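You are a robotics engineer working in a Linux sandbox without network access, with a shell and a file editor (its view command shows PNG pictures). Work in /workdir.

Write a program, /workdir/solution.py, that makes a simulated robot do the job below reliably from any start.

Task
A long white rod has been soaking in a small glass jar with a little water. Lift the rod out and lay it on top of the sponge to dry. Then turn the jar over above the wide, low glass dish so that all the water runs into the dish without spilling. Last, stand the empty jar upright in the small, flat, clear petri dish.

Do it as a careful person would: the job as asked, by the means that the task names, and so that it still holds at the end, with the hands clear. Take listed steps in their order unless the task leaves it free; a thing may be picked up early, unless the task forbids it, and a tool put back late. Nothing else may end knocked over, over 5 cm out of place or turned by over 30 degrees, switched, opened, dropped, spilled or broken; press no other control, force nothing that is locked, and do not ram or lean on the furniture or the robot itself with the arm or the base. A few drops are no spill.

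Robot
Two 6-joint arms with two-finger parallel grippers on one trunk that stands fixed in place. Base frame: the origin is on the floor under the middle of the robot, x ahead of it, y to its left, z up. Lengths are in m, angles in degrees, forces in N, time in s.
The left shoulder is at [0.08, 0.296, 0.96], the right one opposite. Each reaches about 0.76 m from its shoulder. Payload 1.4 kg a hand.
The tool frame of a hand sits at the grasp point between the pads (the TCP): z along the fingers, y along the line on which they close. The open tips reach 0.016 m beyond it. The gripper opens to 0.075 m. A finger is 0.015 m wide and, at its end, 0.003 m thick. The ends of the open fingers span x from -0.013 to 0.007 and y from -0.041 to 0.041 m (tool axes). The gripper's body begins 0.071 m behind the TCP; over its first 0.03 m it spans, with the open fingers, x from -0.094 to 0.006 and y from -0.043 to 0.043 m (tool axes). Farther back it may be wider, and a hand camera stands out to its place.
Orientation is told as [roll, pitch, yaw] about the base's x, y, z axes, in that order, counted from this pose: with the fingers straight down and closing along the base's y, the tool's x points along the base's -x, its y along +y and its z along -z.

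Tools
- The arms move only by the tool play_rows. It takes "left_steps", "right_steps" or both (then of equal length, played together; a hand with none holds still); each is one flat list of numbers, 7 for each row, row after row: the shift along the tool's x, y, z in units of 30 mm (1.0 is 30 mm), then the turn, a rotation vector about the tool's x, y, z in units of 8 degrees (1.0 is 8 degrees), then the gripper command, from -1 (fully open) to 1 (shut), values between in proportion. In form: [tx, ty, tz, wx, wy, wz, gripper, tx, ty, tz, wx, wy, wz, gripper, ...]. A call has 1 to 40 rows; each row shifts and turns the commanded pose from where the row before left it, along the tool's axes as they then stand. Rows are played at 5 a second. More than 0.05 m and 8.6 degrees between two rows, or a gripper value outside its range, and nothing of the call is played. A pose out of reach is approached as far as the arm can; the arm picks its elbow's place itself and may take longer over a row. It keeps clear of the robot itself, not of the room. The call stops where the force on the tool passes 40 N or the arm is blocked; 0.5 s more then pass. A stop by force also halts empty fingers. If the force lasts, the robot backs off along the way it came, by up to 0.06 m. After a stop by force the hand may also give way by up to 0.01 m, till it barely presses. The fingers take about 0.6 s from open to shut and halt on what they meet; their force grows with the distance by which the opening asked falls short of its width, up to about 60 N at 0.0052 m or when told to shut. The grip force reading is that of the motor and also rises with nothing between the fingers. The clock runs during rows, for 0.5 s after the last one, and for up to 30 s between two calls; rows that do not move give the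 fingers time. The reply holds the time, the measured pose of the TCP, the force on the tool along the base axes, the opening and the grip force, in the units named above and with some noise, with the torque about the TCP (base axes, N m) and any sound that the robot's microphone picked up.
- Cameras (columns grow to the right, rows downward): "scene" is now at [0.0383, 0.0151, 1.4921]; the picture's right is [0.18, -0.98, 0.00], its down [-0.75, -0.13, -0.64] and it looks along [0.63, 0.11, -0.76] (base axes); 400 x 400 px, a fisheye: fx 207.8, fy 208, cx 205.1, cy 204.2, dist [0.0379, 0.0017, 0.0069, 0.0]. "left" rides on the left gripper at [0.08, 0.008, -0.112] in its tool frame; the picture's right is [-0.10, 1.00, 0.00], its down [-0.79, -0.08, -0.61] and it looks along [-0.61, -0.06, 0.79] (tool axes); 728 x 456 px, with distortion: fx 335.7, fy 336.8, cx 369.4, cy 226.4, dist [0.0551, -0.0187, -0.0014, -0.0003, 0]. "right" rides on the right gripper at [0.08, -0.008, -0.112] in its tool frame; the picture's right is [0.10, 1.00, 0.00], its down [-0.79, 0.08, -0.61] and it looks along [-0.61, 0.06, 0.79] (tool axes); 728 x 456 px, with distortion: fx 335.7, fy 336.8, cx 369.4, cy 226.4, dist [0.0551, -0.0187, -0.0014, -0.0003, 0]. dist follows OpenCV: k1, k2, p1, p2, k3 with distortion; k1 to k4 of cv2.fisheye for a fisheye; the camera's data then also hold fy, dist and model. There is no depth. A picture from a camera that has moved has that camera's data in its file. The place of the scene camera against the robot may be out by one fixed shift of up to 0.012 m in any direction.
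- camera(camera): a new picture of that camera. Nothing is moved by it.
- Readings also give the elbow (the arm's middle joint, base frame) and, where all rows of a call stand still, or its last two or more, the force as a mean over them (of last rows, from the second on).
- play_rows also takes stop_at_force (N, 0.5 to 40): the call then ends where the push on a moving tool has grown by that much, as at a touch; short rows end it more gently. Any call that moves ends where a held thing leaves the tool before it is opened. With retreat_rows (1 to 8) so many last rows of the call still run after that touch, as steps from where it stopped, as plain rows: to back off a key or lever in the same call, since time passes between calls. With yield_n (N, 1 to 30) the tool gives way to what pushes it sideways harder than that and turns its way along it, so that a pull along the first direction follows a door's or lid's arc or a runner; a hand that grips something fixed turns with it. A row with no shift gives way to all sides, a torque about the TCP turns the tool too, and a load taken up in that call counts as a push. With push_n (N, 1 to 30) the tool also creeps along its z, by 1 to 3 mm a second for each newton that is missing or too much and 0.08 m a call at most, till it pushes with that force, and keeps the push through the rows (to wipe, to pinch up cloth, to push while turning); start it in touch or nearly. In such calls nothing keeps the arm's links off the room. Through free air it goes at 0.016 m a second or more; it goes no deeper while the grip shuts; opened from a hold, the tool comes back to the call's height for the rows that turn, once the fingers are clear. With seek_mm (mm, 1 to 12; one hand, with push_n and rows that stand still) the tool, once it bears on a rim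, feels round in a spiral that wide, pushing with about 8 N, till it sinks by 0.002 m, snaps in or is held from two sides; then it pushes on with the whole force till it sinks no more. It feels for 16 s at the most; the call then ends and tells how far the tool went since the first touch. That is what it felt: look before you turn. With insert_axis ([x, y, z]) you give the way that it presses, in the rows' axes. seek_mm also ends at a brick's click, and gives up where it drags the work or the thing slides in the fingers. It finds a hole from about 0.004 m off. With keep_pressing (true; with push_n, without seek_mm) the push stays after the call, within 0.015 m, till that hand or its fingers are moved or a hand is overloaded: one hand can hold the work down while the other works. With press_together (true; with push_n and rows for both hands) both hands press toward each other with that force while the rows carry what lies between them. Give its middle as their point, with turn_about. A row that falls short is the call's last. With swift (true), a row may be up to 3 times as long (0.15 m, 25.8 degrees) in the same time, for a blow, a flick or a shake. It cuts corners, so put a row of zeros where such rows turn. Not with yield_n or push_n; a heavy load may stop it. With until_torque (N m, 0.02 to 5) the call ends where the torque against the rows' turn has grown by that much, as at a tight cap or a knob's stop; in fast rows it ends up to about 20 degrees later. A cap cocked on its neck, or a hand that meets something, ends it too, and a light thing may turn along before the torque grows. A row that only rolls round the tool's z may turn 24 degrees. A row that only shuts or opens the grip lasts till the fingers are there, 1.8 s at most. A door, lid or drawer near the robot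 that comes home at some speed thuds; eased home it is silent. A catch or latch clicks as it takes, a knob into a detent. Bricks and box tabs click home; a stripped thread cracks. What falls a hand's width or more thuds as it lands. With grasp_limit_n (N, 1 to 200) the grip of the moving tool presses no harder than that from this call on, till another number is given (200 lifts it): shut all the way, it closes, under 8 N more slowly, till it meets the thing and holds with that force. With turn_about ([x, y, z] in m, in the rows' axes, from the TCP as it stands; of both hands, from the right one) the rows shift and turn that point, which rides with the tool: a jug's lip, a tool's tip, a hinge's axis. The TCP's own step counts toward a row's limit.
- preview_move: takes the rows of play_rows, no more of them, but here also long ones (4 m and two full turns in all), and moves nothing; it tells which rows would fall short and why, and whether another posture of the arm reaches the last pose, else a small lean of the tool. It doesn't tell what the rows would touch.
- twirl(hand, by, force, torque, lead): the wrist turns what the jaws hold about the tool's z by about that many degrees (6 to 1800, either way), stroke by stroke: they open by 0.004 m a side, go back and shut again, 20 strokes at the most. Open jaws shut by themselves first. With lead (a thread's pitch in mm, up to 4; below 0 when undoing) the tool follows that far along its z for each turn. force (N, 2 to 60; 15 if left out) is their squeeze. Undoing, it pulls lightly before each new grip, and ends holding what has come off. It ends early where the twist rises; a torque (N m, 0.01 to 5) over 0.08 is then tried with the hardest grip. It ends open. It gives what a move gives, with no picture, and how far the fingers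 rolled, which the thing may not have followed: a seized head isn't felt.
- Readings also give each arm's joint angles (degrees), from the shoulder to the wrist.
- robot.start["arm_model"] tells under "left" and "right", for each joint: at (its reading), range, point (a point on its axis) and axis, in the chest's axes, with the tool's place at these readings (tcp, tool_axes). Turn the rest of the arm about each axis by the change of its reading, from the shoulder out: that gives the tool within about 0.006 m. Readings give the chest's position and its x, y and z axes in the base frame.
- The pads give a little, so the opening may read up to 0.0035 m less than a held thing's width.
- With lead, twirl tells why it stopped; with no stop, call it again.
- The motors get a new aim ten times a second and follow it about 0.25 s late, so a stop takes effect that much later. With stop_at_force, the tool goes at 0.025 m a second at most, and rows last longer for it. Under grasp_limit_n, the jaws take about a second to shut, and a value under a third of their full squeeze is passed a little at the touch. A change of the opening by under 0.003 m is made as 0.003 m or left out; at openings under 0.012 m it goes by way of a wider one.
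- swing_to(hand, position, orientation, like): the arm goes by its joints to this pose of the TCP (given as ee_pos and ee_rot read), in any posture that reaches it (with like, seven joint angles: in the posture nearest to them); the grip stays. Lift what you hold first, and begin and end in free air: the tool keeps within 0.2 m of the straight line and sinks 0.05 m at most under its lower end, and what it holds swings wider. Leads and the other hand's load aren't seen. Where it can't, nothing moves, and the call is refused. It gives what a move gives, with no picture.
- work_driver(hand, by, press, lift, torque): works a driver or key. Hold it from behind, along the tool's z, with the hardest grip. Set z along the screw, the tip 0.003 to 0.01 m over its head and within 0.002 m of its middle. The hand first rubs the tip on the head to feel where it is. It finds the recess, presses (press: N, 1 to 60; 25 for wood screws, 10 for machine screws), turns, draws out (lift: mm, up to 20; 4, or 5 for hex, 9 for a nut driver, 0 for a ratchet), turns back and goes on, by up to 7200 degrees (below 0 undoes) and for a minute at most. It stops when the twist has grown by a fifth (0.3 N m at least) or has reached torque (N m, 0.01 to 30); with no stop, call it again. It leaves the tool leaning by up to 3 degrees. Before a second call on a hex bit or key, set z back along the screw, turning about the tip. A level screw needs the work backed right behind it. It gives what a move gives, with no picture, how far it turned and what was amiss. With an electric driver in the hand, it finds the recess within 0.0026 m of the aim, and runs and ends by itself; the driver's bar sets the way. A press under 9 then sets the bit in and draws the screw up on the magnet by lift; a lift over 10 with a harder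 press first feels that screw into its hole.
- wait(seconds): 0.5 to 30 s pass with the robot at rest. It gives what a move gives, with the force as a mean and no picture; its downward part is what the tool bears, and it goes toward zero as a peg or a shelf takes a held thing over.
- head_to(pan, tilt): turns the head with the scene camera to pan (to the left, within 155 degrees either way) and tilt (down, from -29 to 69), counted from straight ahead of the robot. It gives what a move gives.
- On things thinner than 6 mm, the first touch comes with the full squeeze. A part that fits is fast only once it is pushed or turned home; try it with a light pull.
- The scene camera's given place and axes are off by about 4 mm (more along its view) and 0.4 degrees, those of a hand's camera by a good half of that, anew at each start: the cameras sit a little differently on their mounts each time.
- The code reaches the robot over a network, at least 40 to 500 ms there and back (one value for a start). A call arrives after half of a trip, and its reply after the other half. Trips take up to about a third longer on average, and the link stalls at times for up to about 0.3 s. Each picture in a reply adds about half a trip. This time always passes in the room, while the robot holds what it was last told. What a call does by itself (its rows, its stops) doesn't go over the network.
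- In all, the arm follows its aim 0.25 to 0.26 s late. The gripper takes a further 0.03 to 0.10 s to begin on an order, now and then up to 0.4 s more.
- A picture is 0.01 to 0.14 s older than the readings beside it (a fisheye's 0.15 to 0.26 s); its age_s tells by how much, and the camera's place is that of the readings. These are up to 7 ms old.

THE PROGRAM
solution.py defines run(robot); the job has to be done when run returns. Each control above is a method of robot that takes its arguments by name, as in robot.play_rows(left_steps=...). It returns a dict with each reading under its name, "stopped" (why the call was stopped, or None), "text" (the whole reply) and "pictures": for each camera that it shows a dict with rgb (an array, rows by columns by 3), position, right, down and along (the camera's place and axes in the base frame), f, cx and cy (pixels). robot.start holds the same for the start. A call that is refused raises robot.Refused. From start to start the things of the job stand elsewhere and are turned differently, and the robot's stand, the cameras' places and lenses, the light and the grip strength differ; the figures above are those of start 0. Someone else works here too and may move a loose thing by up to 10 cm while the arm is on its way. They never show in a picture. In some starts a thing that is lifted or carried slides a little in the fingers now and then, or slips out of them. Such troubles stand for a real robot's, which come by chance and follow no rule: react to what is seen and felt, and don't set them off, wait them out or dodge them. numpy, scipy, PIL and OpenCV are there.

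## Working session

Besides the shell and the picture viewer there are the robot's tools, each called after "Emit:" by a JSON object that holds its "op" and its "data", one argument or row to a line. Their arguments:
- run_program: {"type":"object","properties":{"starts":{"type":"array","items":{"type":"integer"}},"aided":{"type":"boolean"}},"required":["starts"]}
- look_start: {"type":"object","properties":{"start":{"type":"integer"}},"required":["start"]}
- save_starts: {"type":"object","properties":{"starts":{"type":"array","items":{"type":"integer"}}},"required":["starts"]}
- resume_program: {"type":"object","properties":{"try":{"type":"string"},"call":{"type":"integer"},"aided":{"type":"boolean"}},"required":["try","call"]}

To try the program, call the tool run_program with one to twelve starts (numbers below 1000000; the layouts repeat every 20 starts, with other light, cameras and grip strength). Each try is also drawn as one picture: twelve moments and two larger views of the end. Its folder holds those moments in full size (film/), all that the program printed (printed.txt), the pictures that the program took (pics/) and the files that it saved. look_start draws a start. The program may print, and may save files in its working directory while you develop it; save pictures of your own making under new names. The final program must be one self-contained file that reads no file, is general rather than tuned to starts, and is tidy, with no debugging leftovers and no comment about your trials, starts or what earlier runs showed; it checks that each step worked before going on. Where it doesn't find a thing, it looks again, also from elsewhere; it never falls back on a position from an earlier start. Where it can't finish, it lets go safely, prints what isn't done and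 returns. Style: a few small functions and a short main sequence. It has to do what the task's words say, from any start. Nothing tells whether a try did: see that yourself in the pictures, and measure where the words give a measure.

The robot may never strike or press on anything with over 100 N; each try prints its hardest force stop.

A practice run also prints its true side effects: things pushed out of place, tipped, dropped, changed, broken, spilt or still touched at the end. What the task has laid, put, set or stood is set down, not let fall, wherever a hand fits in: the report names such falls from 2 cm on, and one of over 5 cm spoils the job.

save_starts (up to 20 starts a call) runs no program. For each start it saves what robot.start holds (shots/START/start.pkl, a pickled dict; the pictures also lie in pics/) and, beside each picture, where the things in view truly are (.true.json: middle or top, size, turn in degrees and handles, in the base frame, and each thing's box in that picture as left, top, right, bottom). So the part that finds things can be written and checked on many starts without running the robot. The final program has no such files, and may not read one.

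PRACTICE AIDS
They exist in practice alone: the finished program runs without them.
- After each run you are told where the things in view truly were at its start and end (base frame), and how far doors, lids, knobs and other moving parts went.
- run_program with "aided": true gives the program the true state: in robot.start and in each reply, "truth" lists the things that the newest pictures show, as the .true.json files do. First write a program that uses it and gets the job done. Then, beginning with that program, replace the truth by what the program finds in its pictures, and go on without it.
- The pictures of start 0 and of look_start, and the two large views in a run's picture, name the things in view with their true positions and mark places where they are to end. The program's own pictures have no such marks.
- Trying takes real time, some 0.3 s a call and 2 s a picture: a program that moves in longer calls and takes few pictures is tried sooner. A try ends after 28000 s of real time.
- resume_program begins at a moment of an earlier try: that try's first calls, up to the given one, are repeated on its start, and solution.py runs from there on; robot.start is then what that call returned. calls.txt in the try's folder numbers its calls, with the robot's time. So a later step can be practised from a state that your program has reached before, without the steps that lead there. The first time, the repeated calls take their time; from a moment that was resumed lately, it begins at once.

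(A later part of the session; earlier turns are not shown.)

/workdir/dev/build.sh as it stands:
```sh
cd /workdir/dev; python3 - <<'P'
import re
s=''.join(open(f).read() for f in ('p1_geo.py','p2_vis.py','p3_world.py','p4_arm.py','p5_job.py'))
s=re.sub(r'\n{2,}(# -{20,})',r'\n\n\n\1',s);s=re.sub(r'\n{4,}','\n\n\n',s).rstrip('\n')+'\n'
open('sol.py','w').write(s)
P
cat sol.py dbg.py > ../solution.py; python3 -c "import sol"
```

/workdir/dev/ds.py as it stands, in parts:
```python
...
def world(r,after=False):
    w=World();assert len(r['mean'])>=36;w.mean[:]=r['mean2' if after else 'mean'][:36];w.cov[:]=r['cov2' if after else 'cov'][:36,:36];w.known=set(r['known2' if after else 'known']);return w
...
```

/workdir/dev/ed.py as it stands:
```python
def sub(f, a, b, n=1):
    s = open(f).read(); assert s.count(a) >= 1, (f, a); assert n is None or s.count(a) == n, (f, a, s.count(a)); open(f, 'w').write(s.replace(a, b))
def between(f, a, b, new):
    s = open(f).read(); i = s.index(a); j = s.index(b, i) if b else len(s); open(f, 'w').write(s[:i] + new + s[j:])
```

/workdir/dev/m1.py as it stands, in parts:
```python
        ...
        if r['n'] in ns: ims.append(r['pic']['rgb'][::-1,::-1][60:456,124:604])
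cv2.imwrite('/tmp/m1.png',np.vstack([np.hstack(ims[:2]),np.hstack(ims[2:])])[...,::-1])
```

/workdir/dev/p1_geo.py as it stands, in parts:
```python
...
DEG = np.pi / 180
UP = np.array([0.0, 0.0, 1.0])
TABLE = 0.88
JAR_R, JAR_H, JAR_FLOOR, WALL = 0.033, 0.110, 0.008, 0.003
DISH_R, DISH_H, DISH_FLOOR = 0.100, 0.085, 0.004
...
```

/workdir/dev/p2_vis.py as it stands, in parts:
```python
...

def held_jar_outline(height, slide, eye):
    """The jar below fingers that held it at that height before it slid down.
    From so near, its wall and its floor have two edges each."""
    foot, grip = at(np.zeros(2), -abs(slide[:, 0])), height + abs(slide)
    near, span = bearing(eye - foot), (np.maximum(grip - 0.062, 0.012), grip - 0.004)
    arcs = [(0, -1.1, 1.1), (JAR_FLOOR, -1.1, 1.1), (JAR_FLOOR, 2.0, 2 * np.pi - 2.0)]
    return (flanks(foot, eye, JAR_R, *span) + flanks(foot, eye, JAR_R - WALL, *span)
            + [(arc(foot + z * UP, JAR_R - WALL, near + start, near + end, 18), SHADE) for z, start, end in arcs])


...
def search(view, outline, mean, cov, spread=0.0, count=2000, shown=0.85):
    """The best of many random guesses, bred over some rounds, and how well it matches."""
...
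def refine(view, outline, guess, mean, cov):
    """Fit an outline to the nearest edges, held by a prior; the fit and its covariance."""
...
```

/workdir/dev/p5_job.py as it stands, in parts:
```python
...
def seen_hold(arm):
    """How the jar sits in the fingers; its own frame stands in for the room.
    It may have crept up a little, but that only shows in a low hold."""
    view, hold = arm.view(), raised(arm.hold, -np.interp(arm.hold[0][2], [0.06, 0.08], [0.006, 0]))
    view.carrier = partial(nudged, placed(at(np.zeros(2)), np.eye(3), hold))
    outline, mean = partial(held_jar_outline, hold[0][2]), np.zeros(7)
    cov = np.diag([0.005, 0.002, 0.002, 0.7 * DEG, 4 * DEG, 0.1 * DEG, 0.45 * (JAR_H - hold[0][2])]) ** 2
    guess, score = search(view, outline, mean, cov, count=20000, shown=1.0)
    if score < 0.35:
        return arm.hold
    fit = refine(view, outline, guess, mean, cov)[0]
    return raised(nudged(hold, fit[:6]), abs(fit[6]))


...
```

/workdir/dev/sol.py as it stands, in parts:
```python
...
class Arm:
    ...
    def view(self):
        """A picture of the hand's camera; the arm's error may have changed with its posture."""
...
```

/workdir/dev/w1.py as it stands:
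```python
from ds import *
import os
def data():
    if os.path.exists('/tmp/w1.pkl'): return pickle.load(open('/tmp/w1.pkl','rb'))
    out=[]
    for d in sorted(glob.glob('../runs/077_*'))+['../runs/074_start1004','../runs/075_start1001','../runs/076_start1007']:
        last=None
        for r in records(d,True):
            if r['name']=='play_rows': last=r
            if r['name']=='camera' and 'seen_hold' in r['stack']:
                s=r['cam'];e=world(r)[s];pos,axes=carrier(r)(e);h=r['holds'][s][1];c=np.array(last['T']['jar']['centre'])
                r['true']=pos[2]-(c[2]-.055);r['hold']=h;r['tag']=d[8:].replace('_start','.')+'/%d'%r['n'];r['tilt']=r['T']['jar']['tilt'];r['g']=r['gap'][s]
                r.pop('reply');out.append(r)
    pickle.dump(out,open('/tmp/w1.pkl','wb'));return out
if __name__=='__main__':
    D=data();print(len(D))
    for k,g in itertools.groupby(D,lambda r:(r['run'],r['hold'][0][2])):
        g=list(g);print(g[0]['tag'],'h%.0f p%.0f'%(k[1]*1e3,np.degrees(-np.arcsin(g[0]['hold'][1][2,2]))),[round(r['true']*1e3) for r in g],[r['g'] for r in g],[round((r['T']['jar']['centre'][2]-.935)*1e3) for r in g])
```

```bash
cd /workdir/dev; cat > w2.py <<'EOF'
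from w1 import *
import sys
D=data();ims=[]
for r in [D[i] for i in map(int,sys.argv[1:])]:
    im=np.ascontiguousarray(r['pic']['rgb'][::-1,::-1][76:456,204:524]);cv2.putText(im,'%s %.0f'%(r['tag'][4:],r['true']*1e3),(5,20),0,.6,(255,0,0),2);ims.append(im)
n=5
cv2.imwrite('/tmp/m1.png',np.vstack([np.hstack(ims[i:i+n]) for i in range(0,len(ims),n)])[...,::-1])
EOF
python3 w2.py 2 8 13 18 33 38 46 55 70 83 88 93 103 110 125
```

```text
(no output)
```

View /tmp/m1.png

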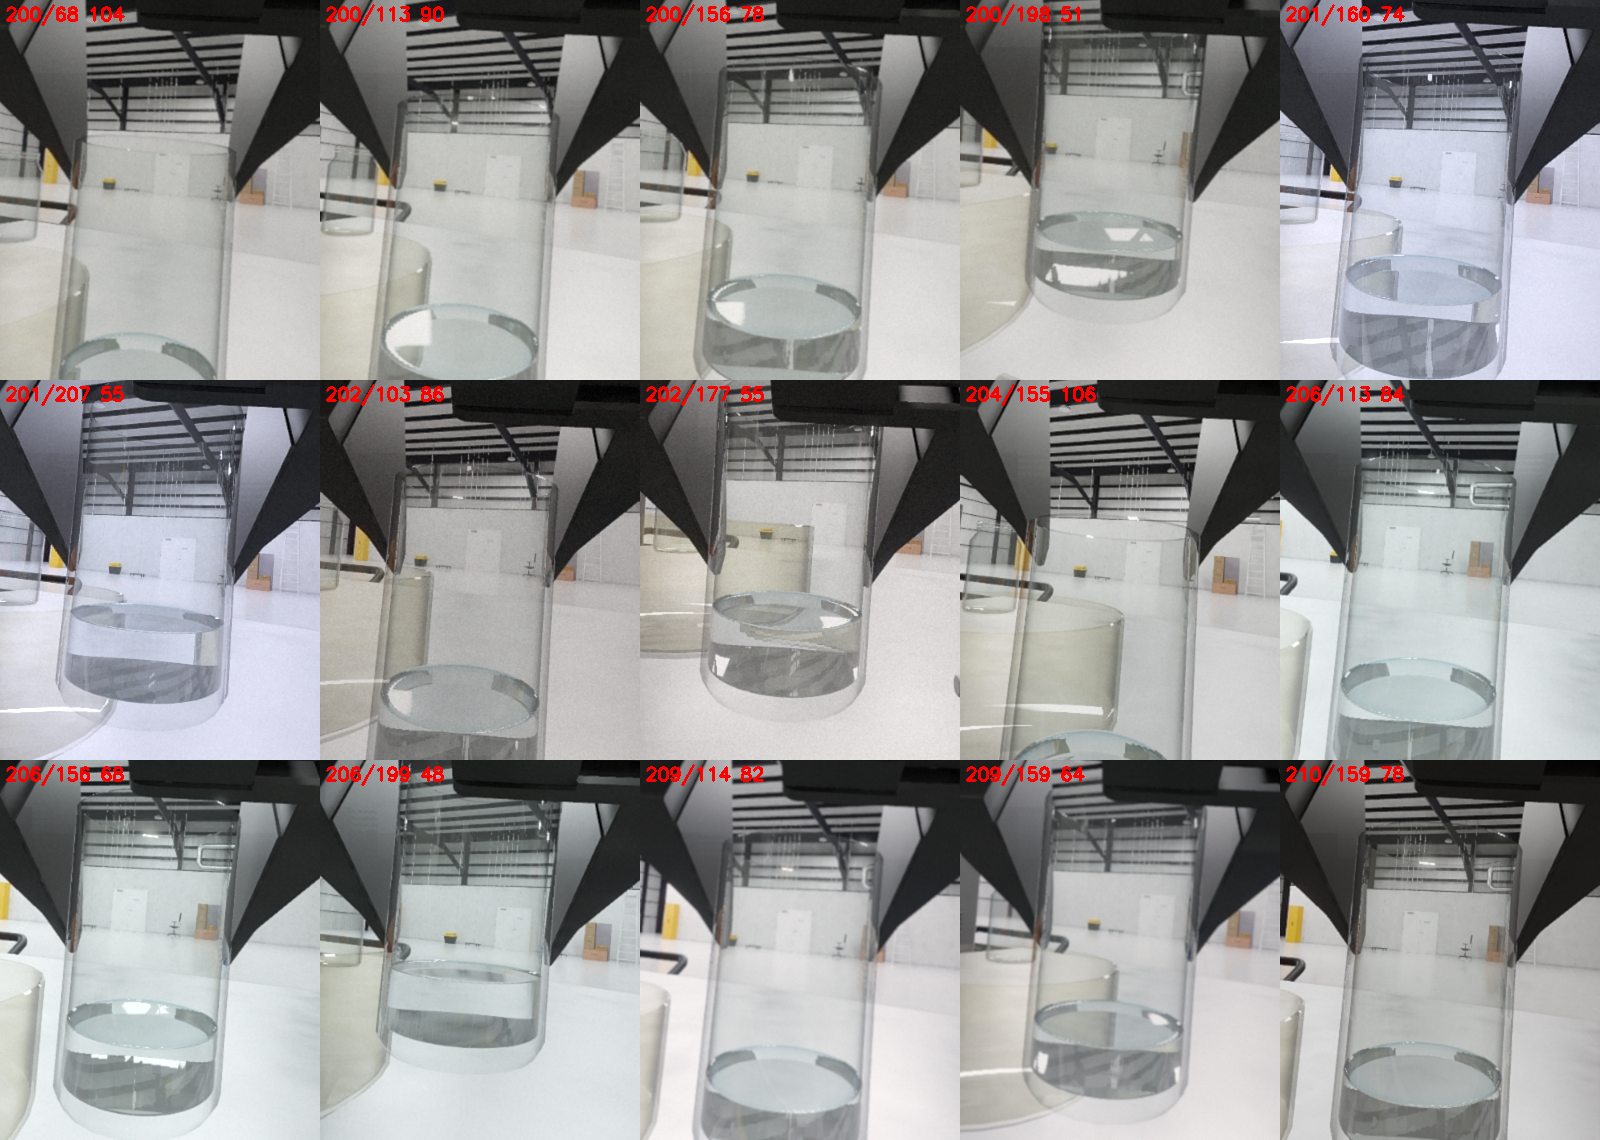

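```bash
cd /workdir/dev; cat > e73.py <<'EOF'
from ed import *
f='p2_vis.py'
sub(f,'''def held_jar_outline(height, slide, eye):
    """The jar below fingers that held it at that height before it slid down.
    From so near, its wall and its floor have two edges each."""
    foot, grip''','''def held_jar_outline(height, state, eye):
    """The jar below fingers that held it at that height; its state is how far it slid and how deep its water is.
    From so near, its wall and its floor have two edges each."""
    slide, depth = state[:, :1], state[:, 1:]
    foot, grip''',1)
sub(f,"(JAR_FLOOR, 2.0, 2 * np.pi - 2.0)]","(JAR_FLOOR + depth, 2.0, 2 * np.pi - 2.0)]",1)
f='p5_job.py'
sub(f,'''    outline, mean = partial(held_jar_outline, hold[0][2]), np.zeros(7)
    cov = np.diag([0.005, 0.002, 0.002, 0.7 * DEG, 4 * DEG, 0.1 * DEG, 0.45 * (JAR_H - hold[0][2])]) ** 2
''','''    depth = WATER_DEPTH if arm.world.jar_is_full else 0.0001
    outline, mean = partial(held_jar_outline, hold[0][2]), np.r_[np.zeros(7), depth]
    cov = np.diag([0.005, 0.002, 0.002, 0.7 * DEG, 4 * DEG, 0.1 * DEG, 0.45 * (JAR_H - hold[0][2]), 0.2 * depth]) ** 2
''',1)
f='p1_geo.py'
sub(f,"JAR_R, JAR_H, JAR_FLOOR, WALL = 0.033, 0.110, 0.008, 0.003","JAR_R, JAR_H, JAR_FLOOR, WALL, WATER_DEPTH = 0.033, 0.110, 0.008, 0.003, 0.019",1)
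EOF
python3 e73.py; sh build.sh; cat > w3.py <<'EOF'
from w1 import *
import sys,sol
from multiprocessing import Pool
D=data()
class A: pass
def f(r):
    sc=[];fit=[]
    def s(*a,**k): x=search(*a,**k);sc.append(x[1]);return x
    def rf(*a,**k): x=refine(*a,**k);fit.append(x[0]);return x
    sol.search=s;sol.refine=rf
    out=[]
    for h in (0.045,0.065):
        if h>r['true']+.004: out.append(None);continue
        a=A();a.world=A();a.world.jar_is_full=True;a.hold=(h*UP,r['hold'][1]);a.view=lambda:view(r);fit.clear();g=sol.seen_hold(a)
        out.append((round(g[0][2]*1e3),round(float(sc[-1]),2),fit and round(fit[0][7]*1e3)))
    return out
if __name__=='__main__':
    R=Pool(8).map(f,D)
    for k,g in itertools.groupby(zip(D,R),lambda x:(x[0]['run'],x[0]['hold'][0][2])):
        g=list(g)
        for j in (0,1):
            x=[(r,o[j]) for r,o in g if o[j]]
            if x: print(g[0][0]['tag'][4:],'as',(45,65)[j],'true',round(x[0][0]['true']*1e3),'err',[o[0]-round(r['true']*1e3) for r,o in x],'sc',min(o[1] for r,o in x),max(o[1] for r,o in x),'d',x[0][1][2],end=' | ')
        print()
EOF
nproc; time python3 w3.py
```

```text
2
200/64 as 45 true 104 err [2, 1, 2, 1, 2] sc 0.49 0.55 d 19 | 200/64 as 65 true 104 err [2, 0, 2, -24, -41] sc 0.47 0.57 d 18 | 
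200/107 as 45 true 90 err [2, 2, 2, 2, 3, 2] sc 0.52 0.56 d 19 | 200/107 as 65 true 90 err [2, 2, 2, 2, 2, 1] sc 0.52 0.56 d 18 | 
200/152 as 45 true 78 err [-1, -1, -1, -1, -1] sc 0.55 0.63 d 16 | 200/152 as 65 true 78 err [-1, -1, -1, -1, -1] sc 0.56 0.62 d 16 | 
200/194 as 45 true 51 err [-1, -1, -1, -1, -1] sc 0.64 0.79 d 15 | 
201/71 as 45 true 101 err [-4, -5, -6, -6, -6] sc 0.5 0.54 d 19 | 201/71 as 65 true 101 err [-5, -5, -6, -6, -7] sc 0.49 0.54 d 18 | 
201/115 as 45 true 90 err [-22, -5, -8, -24, -5] sc 0.5 0.6 d 21 | 201/115 as 65 true 90 err [-22, -5, -23, -24, -6] sc 0.52 0.62 d 21 | 
201/156 as 45 true 73 err [0, -2, -9, -2, -24] sc 0.48 0.63 d 21 | 201/156 as 65 true 73 err [0, -2, -1, -2, -10] sc 0.52 0.63 d 21 | 
201/203 as 45 true 53 err [4, 4, 3, 1, 1] sc 0.57 0.71 d 21 | 
202/65 as 45 true 104 err [-5, -2, -37, -29] sc 0.39 0.49 d 19 | 202/65 as 65 true 104 err [-5, -3, -3, -28] sc 0.45 0.5 d 18 | 
202/101 as 45 true 87 err [-4, -3, -3, -21] sc 0.48 0.53 d 19 | 202/101 as 65 true 87 err [-4, -11, -12, -21] sc 0.48 0.53 d 19 | 
202/135 as 45 true 72 err [-1, -1, -1, -1] sc 0.56 0.68 d 22 | 202/135 as 65 true 72 err [-1, -1, -1, -1] sc 0.59 0.66 d 22 | 
202/173 as 45 true 56 err [-1, -1, 0, -1] sc 0.61 0.76 d 21 | 
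204/65 as 45 true 100 err [1, -35, 1, 1, 2] sc 0.5 0.58 d 19 | 204/65 as 65 true 100 err [1, 1, 1, 1, 1] sc 0.53 0.58 d 18 | 
204/107 as 45 true 87 err [2, 2, 2, 2, -27] sc 0.51 0.56 d 19 | 204/107 as 65 true 87 err [-17, 2, 2, 2, 3] sc 0.52 0.56 d 27 | 
204/149 as 45 true 107 err [-40, -52, 1, 2, -48] sc 0.49 0.53 d 27 | 204/149 as 65 true 107 err [0, -37, 1, 1, -9] sc 0.48 0.56 d 18 | 
204/187 as 45 true 59 err [-2, -1, -1, -2, -2] sc 0.68 0.76 d 16 | 
206/70 as 45 true 94 err [-1, -2, -3, -5, -4] sc 0.5 0.55 d 19 | 206/70 as 65 true 94 err [-1, -2, -4, -6, -4] sc 0.5 0.56 d 18 | 
206/111 as 45 true 82 err [-19, -5, -22, -1, -25] sc 0.49 0.59 d 19 | 206/111 as 65 true 82 err [-19, -21, -7, -22, -3] sc 0.5 0.58 d 19 | 
206/154 as 45 true 66 err [1, 0, -2, -11, -4] sc 0.6 0.77 d 21 | 206/154 as 65 true 66 err [1, 0, -2, -3, -4] sc 0.59 0.76 d 21 | 
206/197 as 45 true 49 err [-2, -1, -2, -2, -3] sc 0.6 0.76 d 21 | 
209/69 as 45 true 98 err [1, 2, 2, 2, 3] sc 0.5 0.55 d 19 | 209/69 as 65 true 98 err [0, 1, 1, 2, 3] sc 0.51 0.56 d 18 | 
209/112 as 45 true 83 err [-5, -25, 0, 0, -19] sc 0.5 0.56 d 13 | 209/112 as 65 true 83 err [-1, 0, 0, 0, 10] sc 0.5 0.6 d 17 | 
209/153 as 45 true 64 err [-2, -2, 0, -1, 0] sc 0.67 0.84 d 16 | 209/153 as 65 true 64 err [-2, -2, 0, -1, 0] sc 0.62 0.83 d 16 | 
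209/197 as 45 true 46 err [1, 2, 3, 4, 3] sc 0.6 0.79 d 17 | 
210/71 as 45 true 104 err [2, 3, 2, 2] sc 0.49 0.54 d 19 | 210/71 as 65 true 104 err [2, 2, 1, 1] sc 0.49 0.53 d 18 | 
210/110 as 45 true 93 err [3, 3, 2, 2] sc 0.52 0.57 d 19 | 210/110 as 65 true 93 err [2, 3, 1, 1] sc 0.52 0.56 d 18 | 
210/159 as 45 true 78 err [1, 3, 0, 3] sc 0.52 0.58 d 16 | 210/159 as 65 true 78 err [1, 0, 0, 0] sc 0.53 0.59 d 16 | 
210/202 as 45 true 49 err [0, -1, -2, -3] sc 0.65 0.79 d 16 | 
213/67 as 45 true 100 err [0, 0, 0, 0, 0, -1] sc 0.48 0.54 d 19 | 213/67 as 65 true 100 err [0, -1, -1, -1, -1, -1] sc 0.51 0.55 d 18 | 
213/111 as 45 true 84 err [-26, 0, 0, 0, -2, -28] sc 0.49 0.57 d 13 | 213/111 as 65 true 84 err [-18, -1, -1, 0, -2, -3] sc 0.49 0.57 d 15 | 
213/156 as 45 true 73 err [0, -1, -1, -1, -2, -2] sc 0.58 0.73 d 19 | 213/156 as 65 true 73 err [0, -1, -1, -1, -2, -2] sc 0.6 0.75 d 19 | 
213/202 as 45 true 56 err [1, 0, -1, -2, -2] sc 0.63 0.82 d 18 | 
1004/4 as 45 true 43 err [2, 1, 1, 0, -1] sc 0.54 0.78 d 19 | 
1001/4 as 45 true 60 err [-13, -13, -13, -13, -41] sc 0.38 0.69 d 16 | 1001/4 as 65 true 99 err [-40] sc 0.37 0.37 d 21 | 
1007/4 as 45 true 68 err [-3, -2, -3] sc 0.54 0.78 d 19 | 1007/4 as 65 true 68 err [-3, -3, -4] sc 0.55 0.8 d 19 | 
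1007/40 as 45 true 50 err [-3, -3, -3, -3] sc 0.59 0.67 d 20 | 
real	3m4.887s
user	5m56.145s
sys	0m6.260s
```

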